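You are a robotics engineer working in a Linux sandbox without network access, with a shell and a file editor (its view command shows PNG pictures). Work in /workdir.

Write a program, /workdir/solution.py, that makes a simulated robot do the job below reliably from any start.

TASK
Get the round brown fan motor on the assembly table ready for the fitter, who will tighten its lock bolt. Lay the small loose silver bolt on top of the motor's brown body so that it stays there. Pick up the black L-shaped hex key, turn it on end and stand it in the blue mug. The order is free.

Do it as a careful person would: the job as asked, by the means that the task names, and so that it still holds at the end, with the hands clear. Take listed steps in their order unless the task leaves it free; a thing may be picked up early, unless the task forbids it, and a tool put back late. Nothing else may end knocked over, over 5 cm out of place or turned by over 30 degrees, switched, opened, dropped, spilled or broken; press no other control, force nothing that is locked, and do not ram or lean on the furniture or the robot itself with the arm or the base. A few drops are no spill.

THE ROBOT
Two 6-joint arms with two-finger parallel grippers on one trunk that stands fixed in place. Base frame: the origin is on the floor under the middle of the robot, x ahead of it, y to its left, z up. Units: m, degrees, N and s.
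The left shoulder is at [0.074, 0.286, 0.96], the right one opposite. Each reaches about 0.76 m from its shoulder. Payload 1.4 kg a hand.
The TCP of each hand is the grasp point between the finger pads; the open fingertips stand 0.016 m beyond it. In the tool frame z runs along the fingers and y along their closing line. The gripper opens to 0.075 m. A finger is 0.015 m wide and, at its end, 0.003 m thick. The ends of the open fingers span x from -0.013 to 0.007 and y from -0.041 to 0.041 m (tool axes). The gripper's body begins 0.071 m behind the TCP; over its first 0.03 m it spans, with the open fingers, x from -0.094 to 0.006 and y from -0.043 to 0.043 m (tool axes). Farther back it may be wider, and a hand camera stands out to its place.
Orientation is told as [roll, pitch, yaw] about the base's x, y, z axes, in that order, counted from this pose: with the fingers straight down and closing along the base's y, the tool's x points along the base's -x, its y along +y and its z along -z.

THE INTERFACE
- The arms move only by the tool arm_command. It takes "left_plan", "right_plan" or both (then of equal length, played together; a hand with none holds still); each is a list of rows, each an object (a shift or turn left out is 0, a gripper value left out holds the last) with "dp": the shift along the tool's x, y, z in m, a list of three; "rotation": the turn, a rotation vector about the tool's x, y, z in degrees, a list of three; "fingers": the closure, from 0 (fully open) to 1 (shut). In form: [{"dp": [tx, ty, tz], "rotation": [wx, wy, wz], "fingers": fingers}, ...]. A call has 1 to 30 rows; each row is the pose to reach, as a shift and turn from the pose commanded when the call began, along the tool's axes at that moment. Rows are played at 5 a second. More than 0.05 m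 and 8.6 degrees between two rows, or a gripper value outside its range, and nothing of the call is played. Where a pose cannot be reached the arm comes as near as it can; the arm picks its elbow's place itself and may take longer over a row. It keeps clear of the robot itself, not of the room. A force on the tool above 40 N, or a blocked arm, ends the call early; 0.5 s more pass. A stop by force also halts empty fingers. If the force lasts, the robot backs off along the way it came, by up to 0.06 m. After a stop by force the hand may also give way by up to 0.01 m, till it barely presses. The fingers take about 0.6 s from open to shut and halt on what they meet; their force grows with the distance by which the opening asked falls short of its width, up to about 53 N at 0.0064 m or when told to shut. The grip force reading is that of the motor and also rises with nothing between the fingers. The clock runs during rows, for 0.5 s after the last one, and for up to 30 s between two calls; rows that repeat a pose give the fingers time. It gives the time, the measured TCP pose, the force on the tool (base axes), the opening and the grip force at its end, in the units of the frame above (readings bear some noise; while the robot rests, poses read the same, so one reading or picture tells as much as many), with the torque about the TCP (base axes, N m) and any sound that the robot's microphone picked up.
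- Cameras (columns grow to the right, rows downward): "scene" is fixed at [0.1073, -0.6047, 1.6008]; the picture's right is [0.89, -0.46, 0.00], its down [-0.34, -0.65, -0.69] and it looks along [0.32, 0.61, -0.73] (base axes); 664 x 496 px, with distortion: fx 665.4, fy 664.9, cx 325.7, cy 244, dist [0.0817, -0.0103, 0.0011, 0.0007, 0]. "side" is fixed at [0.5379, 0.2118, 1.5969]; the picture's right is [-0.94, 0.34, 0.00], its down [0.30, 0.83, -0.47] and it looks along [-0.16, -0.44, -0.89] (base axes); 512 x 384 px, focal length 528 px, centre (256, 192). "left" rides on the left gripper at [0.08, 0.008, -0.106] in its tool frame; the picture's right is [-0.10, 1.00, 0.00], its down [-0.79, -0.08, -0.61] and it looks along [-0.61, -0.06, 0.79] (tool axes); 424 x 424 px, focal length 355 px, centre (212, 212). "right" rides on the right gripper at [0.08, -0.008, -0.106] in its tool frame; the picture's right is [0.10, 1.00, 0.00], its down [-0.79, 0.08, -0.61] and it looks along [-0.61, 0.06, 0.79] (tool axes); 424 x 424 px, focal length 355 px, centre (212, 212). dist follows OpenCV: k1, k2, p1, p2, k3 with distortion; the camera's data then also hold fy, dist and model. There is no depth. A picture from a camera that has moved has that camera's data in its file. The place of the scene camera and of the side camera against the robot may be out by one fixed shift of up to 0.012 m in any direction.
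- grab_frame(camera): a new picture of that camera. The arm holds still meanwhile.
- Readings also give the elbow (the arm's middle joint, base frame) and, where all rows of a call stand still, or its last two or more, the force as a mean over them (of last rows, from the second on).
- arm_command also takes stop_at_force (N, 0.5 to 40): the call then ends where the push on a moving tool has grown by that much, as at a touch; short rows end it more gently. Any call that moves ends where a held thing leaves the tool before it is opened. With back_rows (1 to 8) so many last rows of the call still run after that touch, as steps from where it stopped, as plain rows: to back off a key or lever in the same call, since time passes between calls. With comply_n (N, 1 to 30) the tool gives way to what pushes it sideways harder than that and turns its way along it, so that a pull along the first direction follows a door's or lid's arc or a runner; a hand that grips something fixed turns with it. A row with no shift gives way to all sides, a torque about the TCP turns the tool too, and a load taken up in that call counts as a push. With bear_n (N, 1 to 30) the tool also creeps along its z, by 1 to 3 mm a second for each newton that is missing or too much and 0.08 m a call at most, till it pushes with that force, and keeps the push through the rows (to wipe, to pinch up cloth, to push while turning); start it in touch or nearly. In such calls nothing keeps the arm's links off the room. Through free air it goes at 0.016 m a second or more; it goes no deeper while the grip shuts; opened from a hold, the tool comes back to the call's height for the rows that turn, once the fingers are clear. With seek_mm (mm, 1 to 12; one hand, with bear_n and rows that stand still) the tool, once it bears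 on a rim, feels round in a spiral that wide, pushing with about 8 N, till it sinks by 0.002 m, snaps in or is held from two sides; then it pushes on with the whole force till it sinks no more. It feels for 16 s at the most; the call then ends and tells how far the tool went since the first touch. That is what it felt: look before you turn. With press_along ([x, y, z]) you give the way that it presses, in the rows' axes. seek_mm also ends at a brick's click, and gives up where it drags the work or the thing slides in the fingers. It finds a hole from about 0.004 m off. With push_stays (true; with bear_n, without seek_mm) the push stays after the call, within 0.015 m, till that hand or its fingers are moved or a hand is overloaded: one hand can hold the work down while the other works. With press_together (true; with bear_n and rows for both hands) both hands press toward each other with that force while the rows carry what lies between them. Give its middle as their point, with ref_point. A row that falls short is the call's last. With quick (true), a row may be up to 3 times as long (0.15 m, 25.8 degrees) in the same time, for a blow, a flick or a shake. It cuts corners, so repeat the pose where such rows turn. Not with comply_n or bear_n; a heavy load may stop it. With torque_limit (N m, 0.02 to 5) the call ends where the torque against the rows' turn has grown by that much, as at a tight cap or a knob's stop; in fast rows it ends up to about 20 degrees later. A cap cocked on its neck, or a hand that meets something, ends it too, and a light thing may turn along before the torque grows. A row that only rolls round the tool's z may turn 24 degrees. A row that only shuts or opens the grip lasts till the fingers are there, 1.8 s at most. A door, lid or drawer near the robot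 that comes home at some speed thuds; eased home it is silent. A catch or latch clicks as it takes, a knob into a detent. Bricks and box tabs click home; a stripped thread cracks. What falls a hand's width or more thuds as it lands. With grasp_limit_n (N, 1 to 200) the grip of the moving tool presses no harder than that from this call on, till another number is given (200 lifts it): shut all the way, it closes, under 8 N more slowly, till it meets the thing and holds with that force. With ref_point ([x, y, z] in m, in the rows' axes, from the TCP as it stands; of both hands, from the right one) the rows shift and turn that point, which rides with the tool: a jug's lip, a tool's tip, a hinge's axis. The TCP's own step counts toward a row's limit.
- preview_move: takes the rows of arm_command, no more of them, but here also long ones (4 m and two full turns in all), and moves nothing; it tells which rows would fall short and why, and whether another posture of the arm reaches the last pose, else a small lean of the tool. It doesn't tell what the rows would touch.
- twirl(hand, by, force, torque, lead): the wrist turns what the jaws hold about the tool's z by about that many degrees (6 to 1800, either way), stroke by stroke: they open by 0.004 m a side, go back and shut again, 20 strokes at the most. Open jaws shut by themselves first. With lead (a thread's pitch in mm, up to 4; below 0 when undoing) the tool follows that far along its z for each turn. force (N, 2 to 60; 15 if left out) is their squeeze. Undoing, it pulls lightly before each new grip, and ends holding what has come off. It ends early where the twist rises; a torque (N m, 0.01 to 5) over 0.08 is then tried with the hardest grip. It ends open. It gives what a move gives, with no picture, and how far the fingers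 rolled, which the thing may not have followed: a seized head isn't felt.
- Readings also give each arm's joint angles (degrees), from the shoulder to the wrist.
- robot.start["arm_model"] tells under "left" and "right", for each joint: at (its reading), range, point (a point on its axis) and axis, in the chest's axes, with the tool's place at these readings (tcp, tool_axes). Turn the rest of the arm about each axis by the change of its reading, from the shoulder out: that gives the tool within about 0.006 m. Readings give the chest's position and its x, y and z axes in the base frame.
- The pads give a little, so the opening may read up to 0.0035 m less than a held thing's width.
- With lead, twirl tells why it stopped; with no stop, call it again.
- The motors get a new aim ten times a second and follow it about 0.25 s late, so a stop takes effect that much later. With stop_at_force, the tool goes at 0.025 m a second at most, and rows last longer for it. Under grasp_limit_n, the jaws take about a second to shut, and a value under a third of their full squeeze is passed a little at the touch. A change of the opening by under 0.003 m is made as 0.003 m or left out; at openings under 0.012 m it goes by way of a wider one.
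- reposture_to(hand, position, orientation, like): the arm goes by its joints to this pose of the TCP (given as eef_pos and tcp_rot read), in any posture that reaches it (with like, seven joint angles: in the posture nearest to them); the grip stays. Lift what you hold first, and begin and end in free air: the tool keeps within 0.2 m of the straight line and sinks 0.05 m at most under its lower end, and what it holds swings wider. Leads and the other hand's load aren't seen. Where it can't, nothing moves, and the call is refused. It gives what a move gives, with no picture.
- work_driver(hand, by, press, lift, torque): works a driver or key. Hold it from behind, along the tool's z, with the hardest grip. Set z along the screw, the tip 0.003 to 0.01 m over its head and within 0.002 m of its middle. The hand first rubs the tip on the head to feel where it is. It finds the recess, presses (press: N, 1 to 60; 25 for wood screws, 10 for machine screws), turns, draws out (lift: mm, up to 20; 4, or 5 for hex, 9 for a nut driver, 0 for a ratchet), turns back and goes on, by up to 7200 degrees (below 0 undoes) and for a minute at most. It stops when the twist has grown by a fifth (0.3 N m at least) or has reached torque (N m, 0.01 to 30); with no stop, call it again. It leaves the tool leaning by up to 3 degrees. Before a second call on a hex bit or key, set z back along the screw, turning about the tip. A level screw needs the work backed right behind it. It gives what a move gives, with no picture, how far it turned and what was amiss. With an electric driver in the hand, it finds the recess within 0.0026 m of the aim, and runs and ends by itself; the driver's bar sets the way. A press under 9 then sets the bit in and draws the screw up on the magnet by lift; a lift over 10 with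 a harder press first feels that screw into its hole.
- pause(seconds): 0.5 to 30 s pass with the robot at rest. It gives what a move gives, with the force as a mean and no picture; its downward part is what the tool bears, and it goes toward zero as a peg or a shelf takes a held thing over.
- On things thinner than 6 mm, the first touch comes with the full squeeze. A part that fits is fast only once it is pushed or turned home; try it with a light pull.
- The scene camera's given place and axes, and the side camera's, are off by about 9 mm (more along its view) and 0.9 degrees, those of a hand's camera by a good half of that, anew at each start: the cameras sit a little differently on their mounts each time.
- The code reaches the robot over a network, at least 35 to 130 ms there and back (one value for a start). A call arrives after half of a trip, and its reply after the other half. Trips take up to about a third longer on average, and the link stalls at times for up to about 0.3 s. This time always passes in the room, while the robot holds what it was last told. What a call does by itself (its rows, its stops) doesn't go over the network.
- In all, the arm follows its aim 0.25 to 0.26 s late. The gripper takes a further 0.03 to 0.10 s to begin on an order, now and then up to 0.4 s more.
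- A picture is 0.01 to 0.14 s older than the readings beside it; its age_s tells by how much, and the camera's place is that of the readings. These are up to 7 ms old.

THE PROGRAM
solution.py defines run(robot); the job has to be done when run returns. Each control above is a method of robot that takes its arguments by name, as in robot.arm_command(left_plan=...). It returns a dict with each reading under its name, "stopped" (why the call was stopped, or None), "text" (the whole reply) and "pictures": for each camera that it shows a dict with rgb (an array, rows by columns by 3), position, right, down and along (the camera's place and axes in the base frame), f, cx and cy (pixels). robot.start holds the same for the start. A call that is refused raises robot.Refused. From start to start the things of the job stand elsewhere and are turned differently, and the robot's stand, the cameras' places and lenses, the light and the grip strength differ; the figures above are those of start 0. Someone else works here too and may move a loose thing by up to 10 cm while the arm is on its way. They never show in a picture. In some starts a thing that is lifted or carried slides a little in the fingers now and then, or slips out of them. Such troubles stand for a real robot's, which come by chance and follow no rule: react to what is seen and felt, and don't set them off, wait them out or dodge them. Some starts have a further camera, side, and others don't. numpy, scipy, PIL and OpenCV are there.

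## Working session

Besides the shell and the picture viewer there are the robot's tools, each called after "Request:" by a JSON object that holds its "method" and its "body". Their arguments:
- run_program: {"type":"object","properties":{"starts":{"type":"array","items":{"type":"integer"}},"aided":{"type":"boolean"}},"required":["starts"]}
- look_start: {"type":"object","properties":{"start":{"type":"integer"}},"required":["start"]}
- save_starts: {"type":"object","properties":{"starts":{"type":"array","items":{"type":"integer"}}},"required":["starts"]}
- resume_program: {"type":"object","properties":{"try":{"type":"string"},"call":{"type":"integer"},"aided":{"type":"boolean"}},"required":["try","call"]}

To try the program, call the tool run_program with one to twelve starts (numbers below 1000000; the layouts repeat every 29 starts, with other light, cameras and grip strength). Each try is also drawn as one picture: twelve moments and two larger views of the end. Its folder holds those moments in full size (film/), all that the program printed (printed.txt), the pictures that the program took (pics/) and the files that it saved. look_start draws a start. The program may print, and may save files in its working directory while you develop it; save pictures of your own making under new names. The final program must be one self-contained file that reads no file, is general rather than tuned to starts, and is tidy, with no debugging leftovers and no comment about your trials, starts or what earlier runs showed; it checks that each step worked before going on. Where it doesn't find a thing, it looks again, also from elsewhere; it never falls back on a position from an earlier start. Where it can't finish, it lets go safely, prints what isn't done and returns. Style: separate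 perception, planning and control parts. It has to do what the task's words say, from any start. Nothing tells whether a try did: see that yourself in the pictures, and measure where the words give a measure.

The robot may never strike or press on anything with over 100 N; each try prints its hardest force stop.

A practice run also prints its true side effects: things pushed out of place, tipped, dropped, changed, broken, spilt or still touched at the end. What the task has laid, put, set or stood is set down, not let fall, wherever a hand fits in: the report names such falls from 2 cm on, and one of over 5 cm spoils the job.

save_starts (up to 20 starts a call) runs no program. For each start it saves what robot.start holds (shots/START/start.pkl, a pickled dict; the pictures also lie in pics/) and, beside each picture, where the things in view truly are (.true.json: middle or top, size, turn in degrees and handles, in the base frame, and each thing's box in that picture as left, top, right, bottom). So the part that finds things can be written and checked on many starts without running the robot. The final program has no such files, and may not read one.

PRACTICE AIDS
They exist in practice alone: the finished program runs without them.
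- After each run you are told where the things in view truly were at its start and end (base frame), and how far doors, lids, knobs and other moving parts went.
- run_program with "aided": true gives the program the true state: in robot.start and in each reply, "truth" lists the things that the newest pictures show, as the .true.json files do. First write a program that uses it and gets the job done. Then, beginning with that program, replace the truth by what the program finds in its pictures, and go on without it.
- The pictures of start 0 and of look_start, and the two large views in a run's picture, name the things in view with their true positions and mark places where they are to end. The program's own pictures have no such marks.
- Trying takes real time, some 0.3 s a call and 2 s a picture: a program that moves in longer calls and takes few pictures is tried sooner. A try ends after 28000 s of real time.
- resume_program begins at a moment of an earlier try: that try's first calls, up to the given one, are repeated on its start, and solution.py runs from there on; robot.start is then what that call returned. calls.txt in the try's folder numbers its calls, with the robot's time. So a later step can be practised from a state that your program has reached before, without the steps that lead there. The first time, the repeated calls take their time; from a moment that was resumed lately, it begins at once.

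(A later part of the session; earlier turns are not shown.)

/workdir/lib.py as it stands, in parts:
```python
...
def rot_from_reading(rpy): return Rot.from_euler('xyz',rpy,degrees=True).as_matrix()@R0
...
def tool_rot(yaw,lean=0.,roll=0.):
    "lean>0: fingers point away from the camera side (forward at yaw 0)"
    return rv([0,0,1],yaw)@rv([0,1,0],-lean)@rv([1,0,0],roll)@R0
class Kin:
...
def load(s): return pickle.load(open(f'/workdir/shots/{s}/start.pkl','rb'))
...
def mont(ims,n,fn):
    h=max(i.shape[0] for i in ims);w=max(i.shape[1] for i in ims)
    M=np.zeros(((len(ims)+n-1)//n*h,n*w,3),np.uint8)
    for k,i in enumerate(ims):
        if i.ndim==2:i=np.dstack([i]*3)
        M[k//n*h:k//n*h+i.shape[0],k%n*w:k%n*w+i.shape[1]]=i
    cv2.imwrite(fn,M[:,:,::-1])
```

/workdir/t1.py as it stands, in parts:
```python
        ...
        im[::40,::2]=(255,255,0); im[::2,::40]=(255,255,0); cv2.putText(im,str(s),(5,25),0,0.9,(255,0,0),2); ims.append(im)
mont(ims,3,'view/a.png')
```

```bash
cd /workdir; cat > dev.py <<'E'
from lib import *
class Rec:
    "wraps the robot and records every reply"
    def __init__(s,robot): s.r=robot; s.log=[('start',{},robot.start)]; s.start=robot.start; s.Refused=robot.Refused
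    def __getattr__(s,n):
        f=getattr(s.r,n)
        def g(**k):
            o=f(**k); s.log.append((n,k,o)); return o
        return g
    def save(s): pickle.dump(s.log,open('log.pkl','wb'))
class Arm:
    def __init__(s,robot,hand): s.r=robot; s.h=hand; s.o=robot.start; s.kin=Kin(robot.start,hand)
    @property
    def p(s): return np.array(s.o[s.h+'_eef_pos'])
    @property
    def R(s): return rot_from_reading(s.o[s.h+'_tcp_rot'])
    def move(s,p,R=None,fingers=None,step=0.04,**kw):
        p0,Rm=s.p,s.R; R=Rm if R is None else R
        d=Rm.T@(np.array(p)-p0); w=np.degrees(Rot.from_matrix(Rm.T@R).as_rotvec())
        n=int(max(np.ceil(np.linalg.norm(d)/step),np.ceil(np.linalg.norm(w)/7),1))
        rows=[{'dp':list(map(float,d*(i+1)/n)),'rotation':list(map(float,w*(i+1)/n))} for i in range(n)]
        if fingers is not None: rows[0]['fingers']=fingers
        s.o=s.r.arm_command(**{s.h+'_plan':rows},**kw)
        print(s.h,'t',s.o['time'],'err mm',((s.p-p)*1000).round(1),'deg',np.degrees(Rot.from_matrix(s.R@R.T).as_rotvec()).round(1),'F',s.o[s.h+'_force'],s.o['stopped'],list(s.o.get('pictures',{})))
        return s.o
E
cat > solution.py <<'E'
import sys; sys.path.insert(0,'/workdir')
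from dev import *
def run(robot):
    r=Rec(robot); print([a for a in dir(robot) if a[0]!='_'])
    T={t['name']:t for t in robot.start['truth']}
    L,Rr=Arm(r,'left'),Arm(r,'right')
    m=np.array(T['fan motor']['centre']); b=np.array(T['mounting bolt']['centre']); k=np.array(T['hex key']['centre']); g=np.array(T['enamel mug']['centre'])
    def shot(a,p,R,more=()):
        a.move(p,R); a.move(p,R)
        o=r.grab_frame(camera=a.h)
        for c in more: r.grab_frame(camera=c)
        return o
    o=shot(Rr,b+[-0.03,0,0.15],tool_rot(0,0)); print(o['text'],list(o))
    shot(Rr,b+[0,0,0.04],tool_rot(0,0),['scene','side'])
    Rr.move(b+[0,0,0.16],tool_rot(0,0))
    shot(Rr,m+[-0.03,0,0.08],tool_rot(10,0))
    shot(Rr,m+[-0.08,-0.02,0.06],tool_rot(15,40),['scene','side'])
    shot(Rr,m+[-0.10,-0.02,0.04],tool_rot(15,50),['scene','side'])
    Rr.move(m+[-0.12,-0.1,0.15],tool_rot(0,20))
    Rr.move([0.3,-0.35,1.0],tool_rot(0,0))
    shot(L,k+[0,0,0.15],tool_rot(0,0))
    shot(L,k+[0,0,0.04],tool_rot(0,0),['scene','side'])
    L.move(k+[0,0,0.15],tool_rot(0,0))
    shot(L,g+[-0.08,0.03,0.12],tool_rot(-25,35))
    shot(L,g+[-0.02,0,0.10],tool_rot(-25,50),['scene','side'])
    L.move(g+[-0.1,0.05,0.15],tool_rot(-25,35),fingers=1)
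    print(r.pause(seconds=1)['text'])
    r.grab_frame(camera='left')
    r.save()
E
```

```text
(no output)
```

Request:
{"method": "run_program", "body": {"starts": [1], "aided": true}}

```text
start 1: the program ran to its end; ended at 29 s after 44 calls; force stops 0; side effects: none; picture: runs/003_start1/film.png
truly, at the start (base frame, m): mounting bolt middle [0.343, -0.21, 0.784], turned -118.0 degrees; fan motor middle [0.515, -0.2, 0.837], turned 46.0 degrees; hex key middle [0.379, 0.044, 0.782], turned -85.0 degrees; mug top [0.568, -0.011, 0.784], turned 159.0 degrees; enamel mug middle [0.554, -0.006, 0.82], turned 159.0 degrees
truly, at the end (base frame, m): mounting bolt middle [0.343, -0.21, 0.784], turned -118.0 degrees; fan motor middle [0.515, -0.2, 0.837], turned 46.0 degrees; hex key middle [0.379, 0.044, 0.782], turned -85.0 degrees; enamel mug middle [0.554, -0.006, 0.82], turned 159.0 degrees
  0.1  0.1] F [0.2, 0.8, 2.8] None []
right t 4.1 err mm [-0.2 -1.3 -0.5] deg [ 0.1 -0.  -0.1] F [2.3, 1.8, 0.2] None []
right t 5.7 err mm [-2.  -1.5 -8.6] deg [-0.2  1.3  0.2] F [-1.0, -1.1, -4.1] None []
right t 7.2 err mm [8.5 2.7 5.8] deg [ 0.6 -2.6 -0.2] F [-12.9, -3.2, -3.3] None []
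right t 8.0 err mm [6.5 1.9 1.1] deg [ 0.4 -1.7 -0.2] F [-8.0, -1.1, -3.2] None []
right t 9.8 err mm [-15.8  -4.2   2.2] deg [-1.   4.4 -0.1] F [6.3, 1.7, 0.1] None []
right t 10.6 err mm [ 1.4 -0.1  6.2] deg [ 0.  -1.   0.2] F [-3.4, -1.4, 0.7] None []
right t 11.7 err mm [ 0.5 -2.  -6. ] deg [-0.3  0.7 -0.1] F [3.5, 0.9, -0.3] None []
right t 12.5 err mm [0.1 0.6 0.9] deg [ 0.3 -0.4 -0.1] F [3.2, -1.6, -0.5] None []
right t 14.3 err mm [-2.9  1.9  0.7] deg [ 0.2 -0.3  0.7] F [-7.2, -0.2, -4.2] None []
right t 15.5 err mm [-0.1  1.4 -1.5] deg [ 0.   0.5 -0.5] F [0.2, 0.5, -1.3] None []
left t 16.9 err mm [-1.1 -0.7  0.4] deg [-0.4 -0.4 -0.2] F [-7.1, 5.4, -3.7] None []
left t 17.6 err mm [-0.2  0.   1.1] deg [-0.1  0.1  0.1] F [-4.5, 4.8, -1.7] None []
left t 18.9 err mm [ 2.5 -1.4  4.5] deg [-0.4 -0.2  0.3] F [0.4, -0.8, 2.5] None []
left t 19.6 err mm [-0.2  0.7 -1. ] deg [ 0.2  0.4 -0.1] F [2.8, -2.4, 0.8] None []
left t 20.9 err mm [ -1.6   2.  -10.5] deg [ 0.8  0.7 -0.2] F [4.0, -2.3, 0.0] None []
left t 23.1 err mm [-0.9 -1.6  1.9] deg [ 0.5 -0.   0.2] F [8.6, -6.3, 1.4] None []
left t 24.0 err mm [0.6 0.1 0. ] deg [ 0.1 -0.2  0. ] F [7.5, -5.7, 0.7] None []
left t 25.2 err mm [ 0.3 -2.4 13.8] deg [-1.3 -0.7 -0.5] F [2.8, -3.4, 2.2] None []
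left t 26.0 err mm [-0.1 -0.4 -0.1] deg [-0.2  0.1 -0.2] F [1.1, -1.2, 2.5] None []
left t 27.4 err mm [ -1.2   1.4 -14.8] deg [1.4 0.8 0.5] F [4.7, -4.1, 0.8] None []
time: 28.9
left_eef_pos: [0.4527, 0.0453, 0.9553]
left_tcp_rot: [1.1, -33.7, -25.1]
left_force: [2.7, -1.2, -1.1]
left_mean force: [2.31, -1.92, -0.72]
left_wrist_torque: [0.02, 0.0, -0.03]
left_gripper_width: 0.0
left_finger_force: 42.0
left_joint angles: [34.4, 22.7, 0.0, 86.4, 37.7, 96.3, 7.8]
left_elbow: [0.16, 0.2312, 1.2041]
right_eef_pos: [0.3003, -0.3491, 0.9988]
right_tcp_rot: [0.0, 0.4, -0.6]
right_force: [-0.5, 0.7, -0.2]
right_mean force: [-0.53, 0.65, -0.85]
right_wrist_torque: [0.04, 0.03, -0.03]
right_gripper_width: 0.075
right_finger_force: 0.1
right_joint angles: [-9.9, 4.0, 0.0, 96.3, 80.1, 90.1, -9.3]
right_elbow: [0.0981, -0.3069, 1.223]
chest position: [0.0003, -0.0001, 0.9599]
chest axes: [[1.0, 0.0, 0.0], [0.0, 1.0, 0.0], [0.0, 0.0, 1.0]]
```

```bash
cd /workdir; ls runs/003_start1 runs/003_start1/pics | head -70 | tr '\n' ' '; head -40 runs/003_start1/printed.txt | cut -c1-400; cat > t3.py <<'E'
from lib import *
import sys
log=pickle.load(open(sys.argv[1]+'/log.pkl','rb'))
ims=[]
for i,(n,k,o) in enumerate(log[1:]):
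    for c,p in o.get('pictures',{}).items():
        if c in sys.argv[2].split(','):
            im=p['rgb'].copy(); cv2.putText(im,str(i+1),(5,25),0,0.9,(255,0,0),2); ims.append(im)
mont(ims,int(sys.argv[3]),'view/a.png')
E
python3 t3.py runs/003_start1 left,right 4
```

```text
runs/003_start1: calls.txt film film.png log.pkl pics printed.txt solution.py  runs/003_start1/pics: 000_left.json 000_left.png 000_right.json 000_right.png 000_scene.json 000_scene.png 000_side.json 000_side.png 003_right.json 003_right.png 006_right.json 006_right.png 007_scene.json 007_scene.png 008_side.json 008_side.png 012_right.json 012_right.png 016_right.json 016_right.png 017_scene.json 017_scene.png 018_side.json 018_side.png 021_right.json 021_right.png 022_scene.json 022_scene.png 023_side.json 023_side.png 029_left.json 029_left.png 032_left.json 032_left.png 033_scene.json 033_scene.png 034_side.json 034_side.png 038_left.json 038_left.png 042_left.json 042_left.png 043_scene.json 043_scene.png 044_side.json 044_side.png 047_left.json 047_left.png ['Refused', 'start']
right t 1.4 err mm [1.3 0.8 4.1] deg [ 0.3 -1.  -0.2] F [-0.8, 0.6, 3.2] None []
right t 2.1 err mm [ 0.2  0.2 -1.2] deg [-0.2  0.3  0.1] F [-0.5, -0.9, 0.4] None []
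taken ['stopped', 'text', 'taken', 'truth', 'pictures']
right t 3.4 err mm [-0.3  0.9  1. ] deg [-0.1  0.1  0.1] F [0.2, 0.8, 2.8] None []
right t 4.1 err mm [-0.2 -1.3 -0.5] deg [ 0.1 -0.  -0.1] F [2.3, 1.8, 0.2] None []
right t 5.7 err mm [-2.  -1.5 -8.6] deg [-0.2  1.3  0.2] F [-1.0, -1.1, -4.1] None []
right t 7.2 err mm [8.5 2.7 5.8] deg [ 0.6 -2.6 -0.2] F [-12.9, -3.2, -3.3] None []
right t 8.0 err mm [6.5 1.9 1.1] deg [ 0.4 -1.7 -0.2] F [-8.0, -1.1, -3.2] None []
right t 9.8 err mm [-15.8  -4.2   2.2] deg [-1.   4.4 -0.1] F [6.3, 1.7, 0.1] None []
right t 10.6 err mm [ 1.4 -0.1  6.2] deg [ 0.  -1.   0.2] F [-3.4, -1.4, 0.7] None []
right t 11.7 err mm [ 0.5 -2.  -6. ] deg [-0.3  0.7 -0.1] F [3.5, 0.9, -0.3] None []
right t 12.5 err mm [0.1 0.6 0.9] deg [ 0.3 -0.4 -0.1] F [3.2, -1.6, -0.5] None []
right t 14.3 err mm [-2.9  1.9  0.7] deg [ 0.2 -0.3  0.7] F [-7.2, -0.2, -4.2] None []
right t 15.5 err mm [-0.1  1.4 -1.5] deg [ 0.   0.5 -0.5] F [0.2, 0.5, -1.3] None []
left t 16.9 err mm [-1.1 -0.7  0.4] deg [-0.4 -0.4 -0.2] F [-7.1, 5.4, -3.7] None []
left t 17.6 err mm [-0.2  0.   1.1] deg [-0.1  0.1  0.1] F [-4.5, 4.8, -1.7] None []
left t 18.9 err mm [ 2.5 -1.4  4.5] deg [-0.4 -0.2  0.3] F [0.4, -0.8, 2.5] None []
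left t 19.6 err mm [-0.2  0.7 -1. ] deg [ 0.2  0.4 -0.1] F [2.8, -2.4, 0.8] None []
left t 20.9 err mm [ -1.6   2.  -10.5] deg [ 0.8  0.7 -0.2] F [4.0, -2.3, 0.0] None []
left t 23.1 err mm [-0.9 -1.6  1.9] deg [ 0.5 -0.   0.2] F [8.6, -6.3, 1.4] None []
left t 24.0 err mm [0.6 0.1 0. ] deg [ 0.1 -0.2  0. ] F [7.5, -5.7, 0.7] None []
left t 25.2 err mm [ 0.3 -2.4 13.8] deg [-1.3 -0.7 -0.5] F [2.8, -3.4, 2.2] None []
left t 26.0 err mm [-0.1 -0.4 -0.1] deg [-0.2  0.1 -0.2] F [1.1, -1.2, 2.5] None []
left t 27.4 err mm [ -1.2   1.4 -14.8] deg [1.4 0.8 0.5] F [4.7, -4.1, 0.8] None []
time: 28.9
left_eef_pos: [0.4527, 0.0453, 0.9553]
left_tcp_rot: [1.1, -33.7, -25.1]
left_force: [2.7, -1.2, -1.1]
left_mean force: [2.31, -1.92, -0.72]
left_wrist_torque: [0.02, 0.0, -0.03]
left_gripper_width: 0.0
left_finger_force: 42.0
left_joint angles: [34.4, 22.7, 0.0, 86.4, 37.7, 96.3, 7.8]
left_elbow: [0.16, 0.2312, 1.2041]
right_eef_pos: [0.3003, -0.3491, 0.9988]
right_tcp_rot: [0.0, 0.4, -0.6]
right_force: [-0.5, 0.7, -0.2]
right_mean force: [-0.53, 0.65, -0.85]
right_wrist_torque: [0.04, 0.03, -0.03]
```

View /workdir/view/a.png

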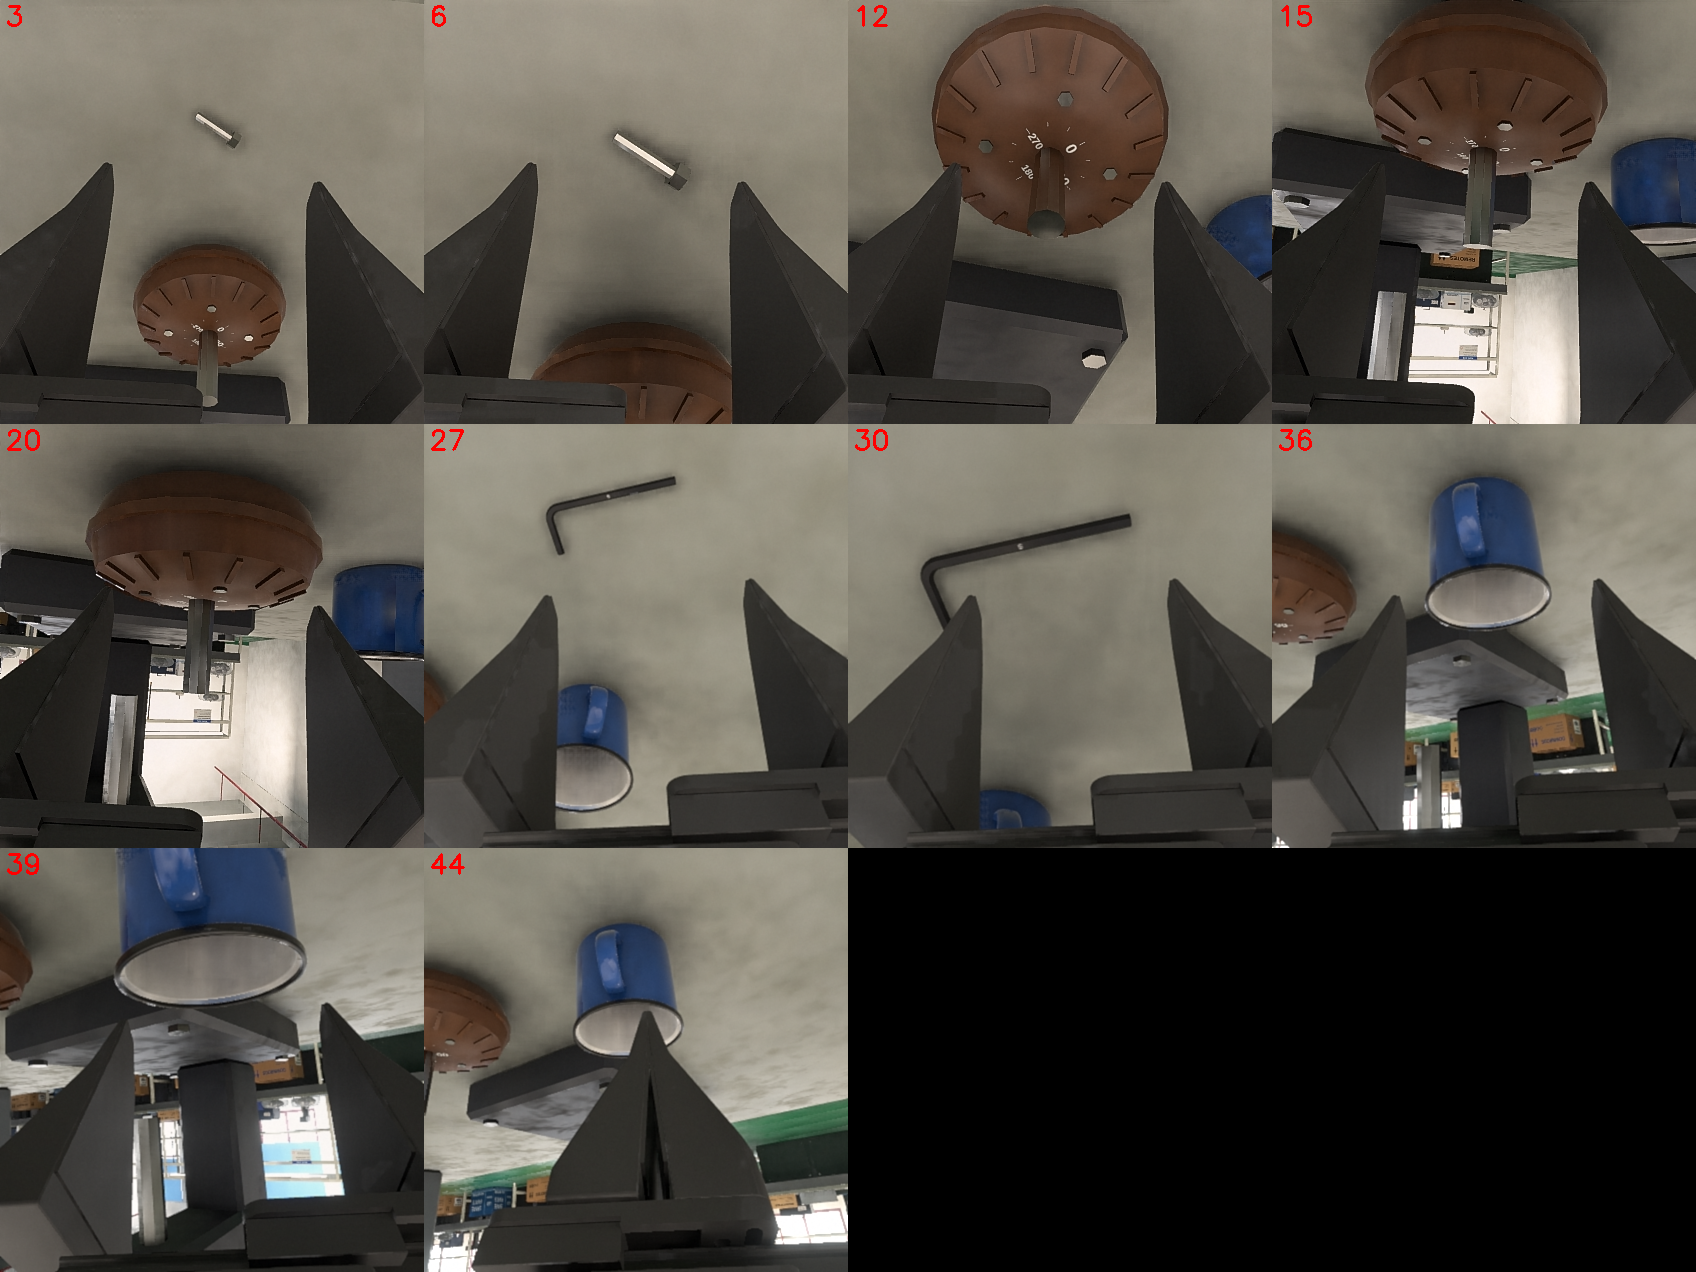

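```bash
cd /workdir; cat > t4.py <<'E'
from lib import *
log=pickle.load(open('runs/003_start1/log.pkl','rb'))
def pic(i): return list(log[i][2]['pictures'].values())[0]
a=cv2.resize(pic(20)['rgb'][30:290,70:340][::-1,::-1],None,fx=3.5,fy=3.5,interpolation=cv2.INTER_CUBIC)
b=cv2.resize(pic(12)['rgb'][0:260,70:340][::-1,::-1],None,fx=3.5,fy=3.5,interpolation=cv2.INTER_CUBIC)
g=lambda im:(255*(im/255.)**0.6).astype('u1')
mont([g(a),g(b)],2,'view/a.png')
mont([g(pic(i)['rgb']) for i in (7,16,21,31,40,41)],3,'view/b.png')
E
python3 t4.py
```

```text
(no output)
```

View /workdir/view/a.png

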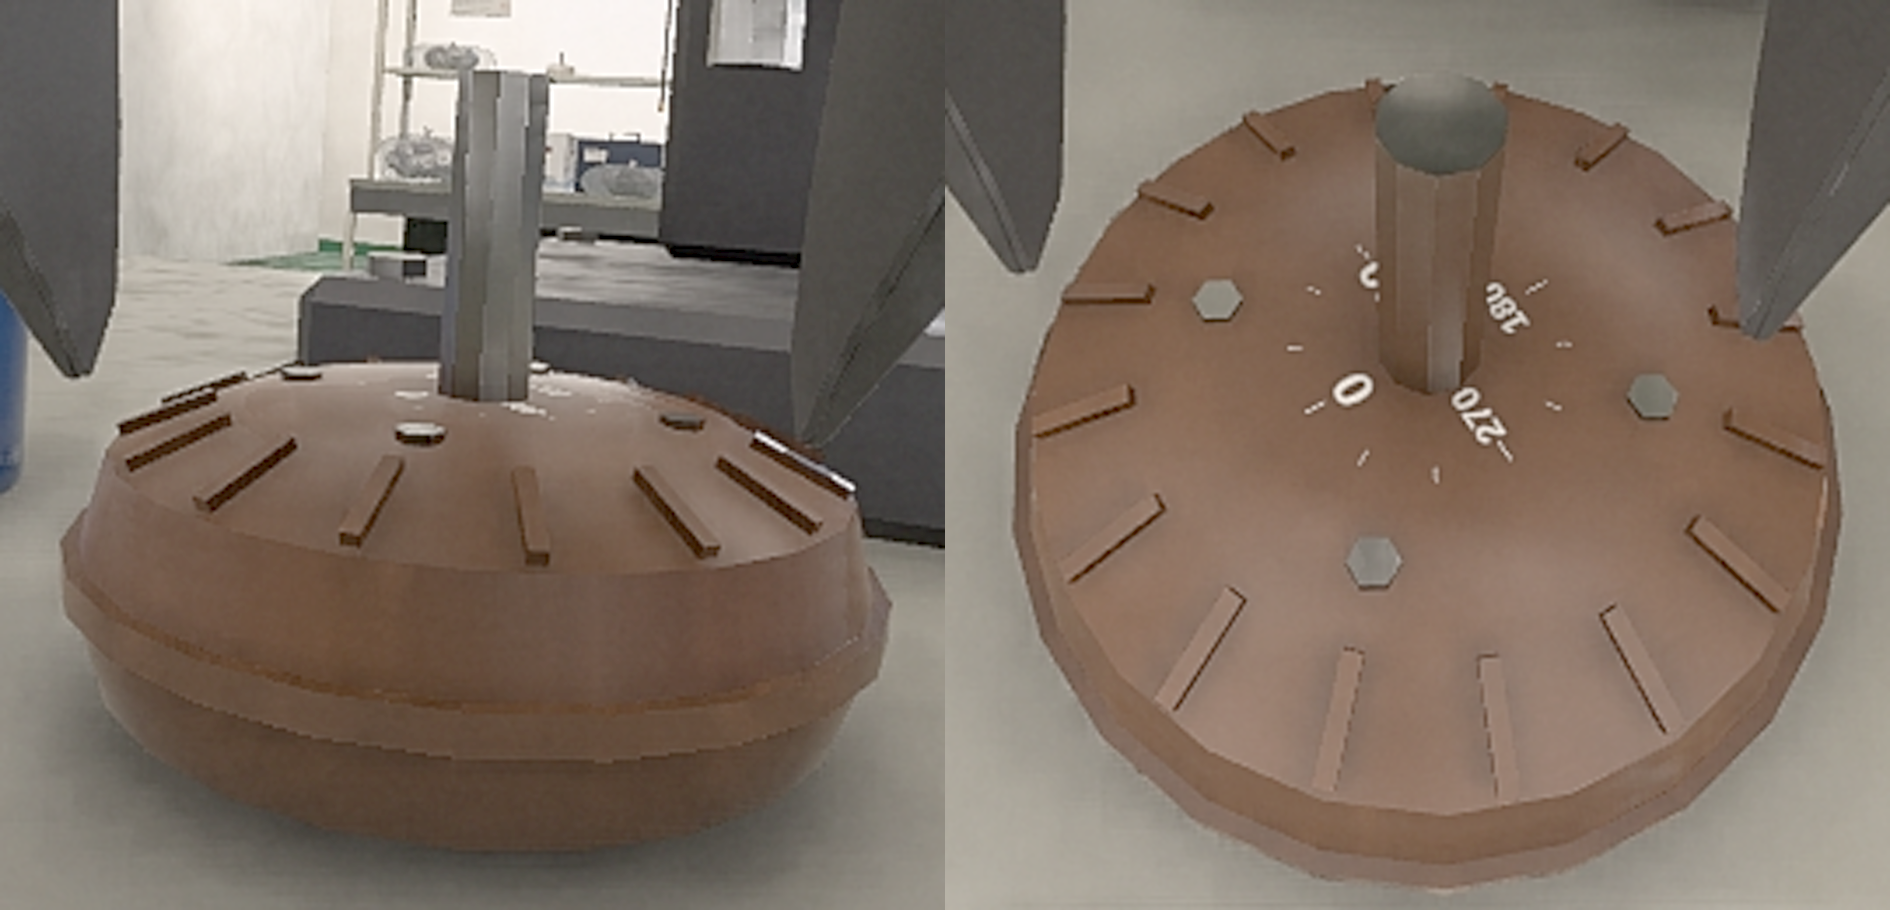

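View /workdir/view/b.png

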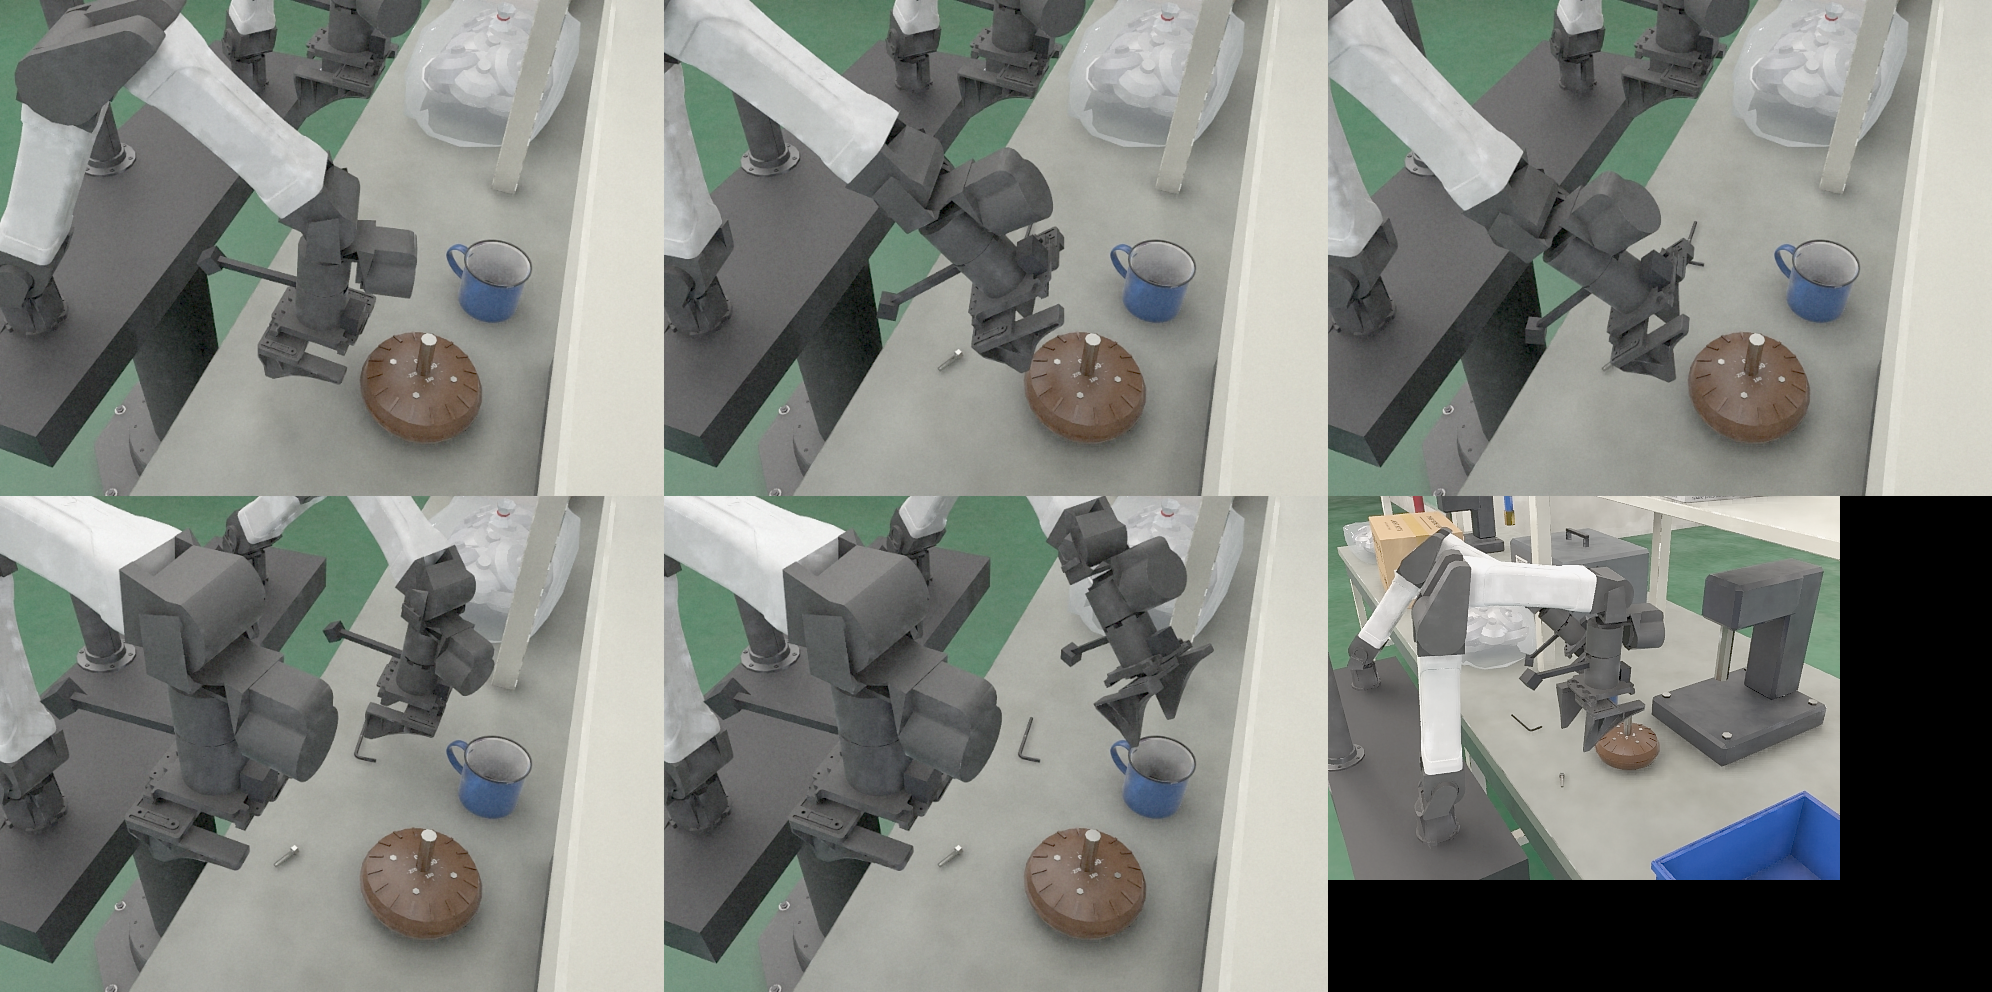

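```bash
cd /workdir
python3 - <<'E'
from lib import *
log=pickle.load(open('runs/003_start1/log.pkl','rb'))
for i in (12,27,36):
    print(log[i][2]['truth']); print({k:v for k,v in list(log[i][2]['pictures'].values())[0].items() if k!='rgb'})
print([k for k in log[1][2]])
print(open('shots/1/pics/000_left.true.json').read())
E
cat runs/003_start1/calls.txt | head -5 | cut -c1-250
```

```text
[{'name': 'mounting bolt', 'centre': [0.343, -0.21, 0.784], 'size': [0.036, 0.012, 0.011], 'yaw': -118.0, 'tilt': 5, 'foot_top_z': [0.777, 0.791]}, {'name': 'fan motor', 'centre': [0.515, -0.2, 0.837], 'size': [0.146, 0.142, 0.115], 'yaw': 46.0, 'tilt': 0, 'foot_top_z': [0.78, 0.895]}, {'name': 'hex key', 'centre': [0.379, 0.044, 0.782], 'size': [0.095, 0.036, 0.005], 'yaw': -85.0, 'tilt': 0, 'foot_top_z': [0.78, 0.785], 'handles': [[0.363, 0.052, 0.782]]}, {'name': 'mug', 'top': [0.568, -0.011, 0.784], 'size': [0.057, 0.057], 'yaw': 159.0}, {'name': 'enamel mug', 'centre': [0.554, -0.006, 0.82], 'size': [0.118, 0.086, 0.08], 'yaw': 159.0, 'tilt': 0, 'foot_top_z': [0.78, 0.86], 'handles': [[0.501, 0.015, 0.831]]}]
{'position': array([ 0.4104, -0.2199,  1.0218]), 'right': array([-2.653e-01,  9.641e-01, -9.000e-04]), 'down': array([0.7445, 0.2054, 0.6353]), 'along': array([ 0.6127,  0.1679, -0.7723]), 'f': 354.6, 'cx': 212.0, 'cy': 212.0, 'age_s': 0.09}
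[{'name': 'mounting bolt', 'centre': [0.343, -0.21, 0.784], 'size': [0.036, 0.012, 0.011], 'yaw': -118.0, 'tilt': 5, 'foot_top_z': [0.777, 0.791]}, {'name': 'fan motor', 'centre': [0.515, -0.2, 0.837], 'size': [0.146, 0.142, 0.115], 'yaw': 46.0, 'tilt': 0, 'foot_top_z': [0.78, 0.895]}, {'name': 'hex key', 'centre': [0.379, 0.044, 0.782], 'size': [0.095, 0.036, 0.005], 'yaw': -85.0, 'tilt': 0, 'foot_top_z': [0.78, 0.785], 'handles': [[0.363, 0.052, 0.782]]}, {'name': 'mug', 'top': [0.568, -0.011, 0.784], 'size': [0.057, 0.057], 'yaw': 159.0}, {'name': 'enamel mug', 'centre': [0.554, -0.006, 0.82], 'size': [0.118, 0.086, 0.08], 'yaw': 159.0, 'tilt': 0, 'foot_top_z': [0.78, 0.86], 'handles': [[0.501, 0.015, 0.831]]}]
{'position': array([0.2988, 0.0508, 1.0407]), 'right': array([ 0.0957,  0.9954, -0.0017]), 'down': array([ 0.7888, -0.0748,  0.6101]), 'along': array([ 0.6072, -0.0598, -0.7923]), 'f': 354.6, 'cx': 212.0, 'cy': 212.0, 'age_s': 0.102}
[{'name': 'mounting bolt', 'centre': [0.343, -0.21, 0.784], 'size': [0.036, 0.012, 0.011], 'yaw': -118.0, 'tilt': 5, 'foot_top_z': [0.777, 0.791]}, {'name': 'fan motor', 'centre': [0.515, -0.2, 0.837], 'size': [0.146, 0.142, 0.115], 'yaw': 46.0, 'tilt': 0, 'foot_top_z': [0.78, 0.895]}, {'name': 'hex key', 'centre': [0.379, 0.044, 0.782], 'size': [0.095, 0.036, 0.005], 'yaw': -85.0, 'tilt': 0, 'foot_top_z': [0.78, 0.785], 'handles': [[0.363, 0.052, 0.782]]}, {'name': 'mug', 'top': [0.568, -0.011, 0.784], 'size': [0.057, 0.057], 'yaw': 159.0}, {'name': 'enamel mug', 'centre': [0.554, -0.006, 0.82], 'size': [0.118, 0.086, 0.08], 'yaw': 159.0, 'tilt': 0, 'foot_top_z': [0.78, 0.86], 'handles': [[0.501, 0.015, 0.831]]}]
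{'position': array([0.3629, 0.0836, 0.9817]), 'right': array([0.4919, 0.8687, 0.0581]), 'down': array([ 0.2318, -0.1949,  0.953 ]), 'along': array([ 0.8392, -0.4553, -0.2972]), 'f': 354.6, 'cx': 212.0, 'cy': 212.0, 'age_s': 0.093}
['stopped', 'text', 'time', 'left_eef_pos', 'left_tcp_rot', 'left_force', 'left_wrist_torque', 'left_gripper_width', 'left_finger_force', 'left_joint angles', 'left_elbow', 'right_eef_pos', 'right_tcp_rot', 'right_force', 'right_wrist_torque', 'right_gripper_width', 'right_finger_force', 'right_joint angles', 'right_elbow', "right joints allow a turn about the tool's z of", 'chest position', 'chest axes', 'truth', 'pictures']
{"time_s": 0.0, "things": [{"name": "mounting bolt", "centre": [0.343, -0.21, 0.784], "size": [0.036, 0.012, 0.011], "yaw": -118.0, "tilt": 5, "foot_top_z": [0.777, 0.791]}, {"name": "fan motor", "centre": [0.515, -0.2, 0.837], "size": [0.146, 0.142, 0.115], "yaw": 46.0, "tilt": 0, "foot_top_z": [0.78, 0.895], "box": [0, 246, 47, 299]}, {"name": "hex key", "centre": [0.379, 0.044, 0.782], "size": [0.095, 0.036, 0.005], "yaw": -85.0, "tilt": 0, "foot_top_z": [0.78, 0.785], "handles": [[0.363, 0.052, 0.782]], "box": [153, 143, 241, 191]}, {"name": "mug", "top": [0.568, -0.011, 0.784], "size": [0.057, 0.057], "yaw": 159.0}, {"name": "enamel mug", "centre": [0.554, -0.006, 0.82], "size": [0.118, 0.086, 0.08], "yaw": 159.0, "tilt": 0, "foot_top_z": [0.78, 0.86], "handles": [[0.501, 0.015, 0.831]], "box": [136, 274, 211, 367]}]}
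1 1.4 s arm_command
2 2.1 s arm_command
3 2.2 s grab_frame
4 3.4 s arm_command
5 4.1 s arm_command
```

```bash
cd /workdir; cat > solution.py <<'E'
import sys; sys.path.insert(0,'/workdir')
from dev import *
def run(robot):
    r=Rec(robot)
    T={t['name']:t for t in robot.start['truth']}
    L,Rr=Arm(r,'left'),Arm(r,'right')
    m=np.array(T['fan motor']['centre']); m[2]=0.84
    def shot(a,yaw,lean,dist,off=(0,0,0)):
        R=tool_rot(yaw,lean); cam=R@np.array([0.08,0,-0.106]); al=R@np.array([-0.45,0,0.89])
        p=m+off-al*dist-cam; p[2]=max(p[2],0.925)
        a.move(p,R); a.move(p,R)
        r.grab_frame(camera=a.h)
    L.move([0.28,0.3,1.0],tool_rot(0,10))
    for yaw,lean,dist in [(40,10,.27),(40,10,.22),(40,0,.22),(40,20,.22),(40,35,.25),(0,35,.25),(0,15,.22),(-30,15,.22),(-50,0,.22),(0,0,.22),(40,0,.22),(80,0,.22),(120,0,.22),(80,20,.22),(40,10,.22)]: shot(Rr,yaw,lean,dist)
    Rr.move([0.28,-0.3,1.0],tool_rot(0,10))
    for yaw,lean,dist in [(40,10,.27),(40,10,.22),(40,0,.22),(40,20,.22),(40,35,.25),(0,35,.25),(0,15,.22),(-30,15,.22),(-50,0,.22),(0,0,.22),(40,0,.22),(80,0,.22),(120,0,.22),(80,20,.22),(40,10,.22)]: shot(L,-yaw,lean,dist)
    r.save()
E
```

```text
(no output)
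```

Request:
{"method": "run_program", "body": {"starts": [2,31], "aided": true}}

```text
start 2: the program ran to its end; ended at 75 s after 92 calls; force stops 0; side effects: none; picture: runs/004_start2/film.png
truly, at the start (base frame, m): mounting bolt middle [0.385, -0.265, 0.784], turned 4.0 degrees; fan motor middle [0.39, 0.019, 0.837], turned -13.0 degrees; hex key middle [0.377, 0.283, 0.782], turned -22.0 degrees; mug top [0.555, 0.151, 0.784], turned 75.0 degrees; enamel mug middle [0.559, 0.165, 0.82], turned 75.0 degrees
truly, at the end (base frame, m): mounting bolt middle [0.385, -0.265, 0.784], turned 4.0 degrees; fan motor middle [0.39, 0.019, 0.837], turned -13.0 degrees; hex key middle [0.377, 0.283, 0.782], turned -22.0 degrees; mug top [0.555, 0.151, 0.784], turned 75.0 degrees; enamel mug middle [0.559, 0.165, 0.82], turned 75.0 degrees
[-3.4  1.6  1.4] deg [-0.3 -0.3  0.1] F [-5.8, 5.8, -3.9] None []
left t 41.8 err mm [-0.4 -1.3 -1.1] deg [ 0.2 -0.1 -0.1] F [-6.1, 6.6, -3.7] None []
left t 42.8 err mm [-1.8  0.8  0.8] deg [ 0.3  0.  -0.3] F [-6.4, 4.4, -2.1] None []
left t 43.5 err mm [ 0.2 -1.2 -0.3] deg [ 0.  -0.1 -0.3] F [-4.6, 1.7, -1.1] None []
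left t 44.5 err mm [ 1.4 -0.6  2.3] deg [-0.3 -0.2 -0.2] F [-6.3, 5.2, -2.2] None []
left t 45.3 err mm [ 1.4 -0.8 -0.1] deg [-0.1 -0.  -0.1] F [0.2, 0.3, 0.8] None []
left t 46.5 err mm [ 1.6 -0.  -5.2] deg [0.1 0.7 0.5] F [5.1, -4.9, 1.2] None []
left t 47.2 err mm [ 0.1 -0.4 -0.6] deg [-0.1  0.1  0.1] F [4.6, -3.2, 1.6] None []
left t 48.5 err mm [-0.5  0.7  1.4] deg [ 0.1  0.3 -0.1] F [4.3, -2.4, 1.8] None []
left t 49.3 err mm [-0.8  0.7  0.4] deg [ 0.1  0.1 -0.1] F [1.9, -1.0, 0.6] None []
left t 51.1 err mm [-0.8  1.3  0. ] deg [-0.3 -0.6 -0.1] F [-2.8, 5.8, -2.7] None []
left t 51.8 err mm [ 0.4 -0.2  0.4] deg [-0.1 -0.2  0.2] F [-1.6, 3.9, -1.7] None []
left t 53.0 err mm [-1.6  0.   0.3] deg [ 0.1 -0.2  0.2] F [-5.1, 4.8, -2.8] None []
left t 53.8 err mm [ 1.  -1.1  0.5] deg [ 0.4 -0.   0. ] F [-5.1, 3.6, -1.5] None []
left t 55.4 err mm [0.5 1.6 0.9] deg [-0.4  0.3 -0.2] F [-3.7, 4.2, -2.4] None []
left t 56.1 err mm [0.3 0.1 0.7] deg [-0.2 -0.  -0.4] F [-3.7, 4.5, -1.3] None []
left t 57.5 err mm [-1.2 -1.3 -0.3] deg [ 0.5 -0.4 -0.1] F [-0.5, 0.5, 1.5] None []
left t 58.3 err mm [-0.2 -0.4 -0.6] deg [0.3 0.2 0.2] F [-5.0, 2.7, -1.2] None []
left t 60.5 err mm [0.5 1.8 0.7] deg [-0.4 -0.2  0.7] F [-6.0, 5.3, -1.7] None []
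left t 61.2 err mm [ 1.3 -0.1  0.1] deg [-0.2  0.1  0.2] F [-3.7, 3.9, -2.1] None []
left t 63.2 err mm [-0.3 -0.7 -0.3] deg [ 0.1  0.2 -0.4] F [-9.4, 7.9, -3.1] None []
left t 64.0 err mm [ 0.6 -1.  -0.5] deg [ 0.   0.  -0.4] F [3.4, -2.6, 1.6] None []
left t 65.8 err mm [-0.9  0.8 -7.5] deg [0.7 0.6 0.7] F [0.2, -0.6, -0.6] None []
left t 66.5 err mm [-0.7  1.2 -1.6] deg [ 0.5  0.6 -0.2] F [-0.9, 0.1, -2.0] None []
left t 68.4 err mm [ 1.5 -0.4  3.2] deg [-0.4 -0.5  0.1] F [-1.3, 1.6, -1.2] None []
left t 69.2 err mm [-1.3  0.1  1.1] deg [-0.1 -0.2 -0.1] F [-4.0, 4.1, -1.7] None []
left t 71.2 err mm [ 0.6 -1.9  0.3] deg [ 0.  -0.2 -0.8] F [6.2, -4.3, 1.0] None []
left t 71.9 err mm [-0.2 -0.7  0.1] deg [ 0.1  0.  -0.2] F [3.6, -2.9, 0.6] None []
left t 73.7 err mm [0.8 2.3 4.5] deg [-1.1 -0.5  0.4] F [-4.2, 3.7, -1.1] None []
left t 74.7 err mm [-0.2 -0.6  0.3] deg [ 0.  -0.   0.2] F [-1.1, 0.6, -1.0] None []

start 31: the program ran to its end; ended at 81 s after 92 calls; force stops 0; side effects: none; picture: runs/004_start31/film.png
truly, at the start (base frame, m): mounting bolt middle [0.385, -0.265, 0.784], turned 4.0 degrees; fan motor middle [0.39, 0.019, 0.837], turned -13.0 degrees; hex key middle [0.377, 0.283, 0.782], turned -22.0 degrees; mug top [0.555, 0.151, 0.784], turned 75.0 degrees; enamel mug middle [0.559, 0.165, 0.82], turned 75.0 degrees
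truly, at the end (base frame, m): mounting bolt middle [0.385, -0.265, 0.784], turned 4.0 degrees; fan motor middle [0.39, 0.019, 0.837], turned -13.0 degrees; hex key middle [0.377, 0.283, 0.782], turned -22.0 degrees; mug top [0.555, 0.151, 0.784], turned 75.0 degrees; enamel mug middle [0.559, 0.165, 0.82], turned 75.0 degrees
err mm [-3.5 -0.3 -1. ] deg [-0.3 -0.2  0.1] F [-7.0, 5.9, -3.9] None []
left t 45.0 err mm [ 0.4 -1.1  1.2] deg [ 0.  -0.1 -0.2] F [-4.6, 3.7, -3.5] None []
left t 46.1 err mm [-2.6  1.2  0.8] deg [ 0.4  0.5 -0.2] F [-6.0, 3.8, -2.2] None []
left t 47.0 err mm [ 0.7 -0.1  1. ] deg [-0.   0.1 -0. ] F [-3.1, 3.4, -1.0] None []
left t 48.1 err mm [ 2.8 -1.1  0.8] deg [-0.6 -0.7  0. ] F [-6.9, 4.8, -1.3] None []
left t 49.0 err mm [ 2.2 -1.6 -0.1] deg [-0.1 -0.3 -0.1] F [3.1, -2.3, 1.6] None []
left t 50.3 err mm [ 0.4 -0.1 -3. ] deg [0.4 0.9 0.1] F [4.4, -3.5, 1.5] None []
left t 51.1 err mm [-1.3  1.1 -1.6] deg [0.3 0.4 0.1] F [2.4, -1.0, 0.3] None []
left t 52.5 err mm [ 2.7 -1.1  3.2] deg [-0.6 -0.3  0.3] F [4.4, -1.7, 2.0] None []
left t 53.4 err mm [-0.5  0.1 -0.3] deg [ 0.2 -0.2 -0.2] F [4.6, -2.8, 2.1] None []
left t 55.3 err mm [-2.3  1.4 -0.7] deg [-0.  -0.3 -0.3] F [-1.0, 5.0, -0.8] None []
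left t 56.1 err mm [-0.1 -0.4  0.8] deg [0.1 0.  0.2] F [-1.9, 3.6, -1.1] None []
left t 57.5 err mm [-1.6  1.1 -0.8] deg [-0.1 -0.3  0.5] F [-7.6, 5.6, -2.4] None []
left t 58.3 err mm [ 1.  -0.9  0.8] deg [-0.  -0.1 -0.2] F [-5.3, 4.8, -2.1] None []
left t 60.1 err mm [ 1.2 -0.1  0.9] deg [-0.2  0.6 -0.2] F [-4.7, 5.4, -1.6] None []
left t 60.9 err mm [ 1.1 -0.9 -1.7] deg [-0.2  0.1  0.2] F [-3.4, 3.3, -1.3] None []
left t 62.5 err mm [-3.3  0.7  1.7] deg [ 0.6 -0.7 -0.6] F [-2.4, 2.0, -0.3] None []
left t 63.3 err mm [0.7 0.3 0.3] deg [ 0.1 -0.1  0.1] F [-7.8, 5.6, -3.6] None []
left t 65.7 err mm [1.4 1.2 0.1] deg [-0.3  0.3  1. ] F [-0.8, 1.2, -0.5] None []
left t 66.5 err mm [-0.4  0.4  0.1] deg [0.  0.1 0. ] F [-2.4, 2.1, -1.7] None []
left t 68.7 err mm [ 1.1 -1.  -0.3] deg [-0.1 -0.1 -0.1] F [4.2, -3.2, 2.5] None []
left t 69.5 err mm [ 1.3 -0.9 -1.2] deg [ 0.   0.  -0.2] F [2.2, -1.7, 1.4] None []
left t 71.6 err mm [-1.  -0.1 -6.3] deg [0.7 0.6 0. ] F [-0.5, -0.2, -0.8] None []
left t 72.4 err mm [-0.1 -0.1  0.2] deg [-0.1 -0.1 -0.2] F [5.0, -4.2, 1.9] None []
left t 74.4 err mm [0.9 2.7 1. ] deg [0.1 0.2 0.4] F [5.5, -4.7, 1.2] None []
left t 75.2 err mm [-1.2 -0.4  0.2] deg [-0.1 -0.  -0.2] F [4.4, -4.2, 1.5] None []
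left t 77.4 err mm [-0.3 -1.4  0.7] deg [ 0.3 -0.2 -0.6] F [5.2, -4.3, 2.0] None []
left t 78.2 err mm [ 0.4 -0.3 -0.6] deg [-0.2 -0.1  0.1] F [4.5, -3.0, 1.2] None []
left t 80.2 err mm [-0.5 -0.3  5.7] deg [-1.  -0.4  0.1] F [-7.3, 5.9, -2.3] None []
left t 81.0 err mm [-0.1  0.2  1. ] deg [-0.1 -0.   0.1] F [-0.2, 0.0, -0.2] None []
```

```bash
cd /workdir; cat > t3.py <<'E'
from lib import *
import sys
log=pickle.load(open(sys.argv[1]+'/log.pkl','rb'))
ims=[]
sc=float(sys.argv[4]) if len(sys.argv)>4 else 1
for i,(n,k,o) in enumerate(log[1:]):
    for c,p in o.get('pictures',{}).items():
        if c in sys.argv[2].split(','):
            im=cv2.resize(p['rgb'],None,fx=sc,fy=sc,interpolation=cv2.INTER_AREA); cv2.putText(im,str(i+1),(5,20),0,0.6,(255,0,0),2); ims.append(im)
mont(ims,int(sys.argv[3]),'view/a.png')
E
python3 t3.py runs/004_start2 left,right 8 0.5
```

```text
(no output)
```

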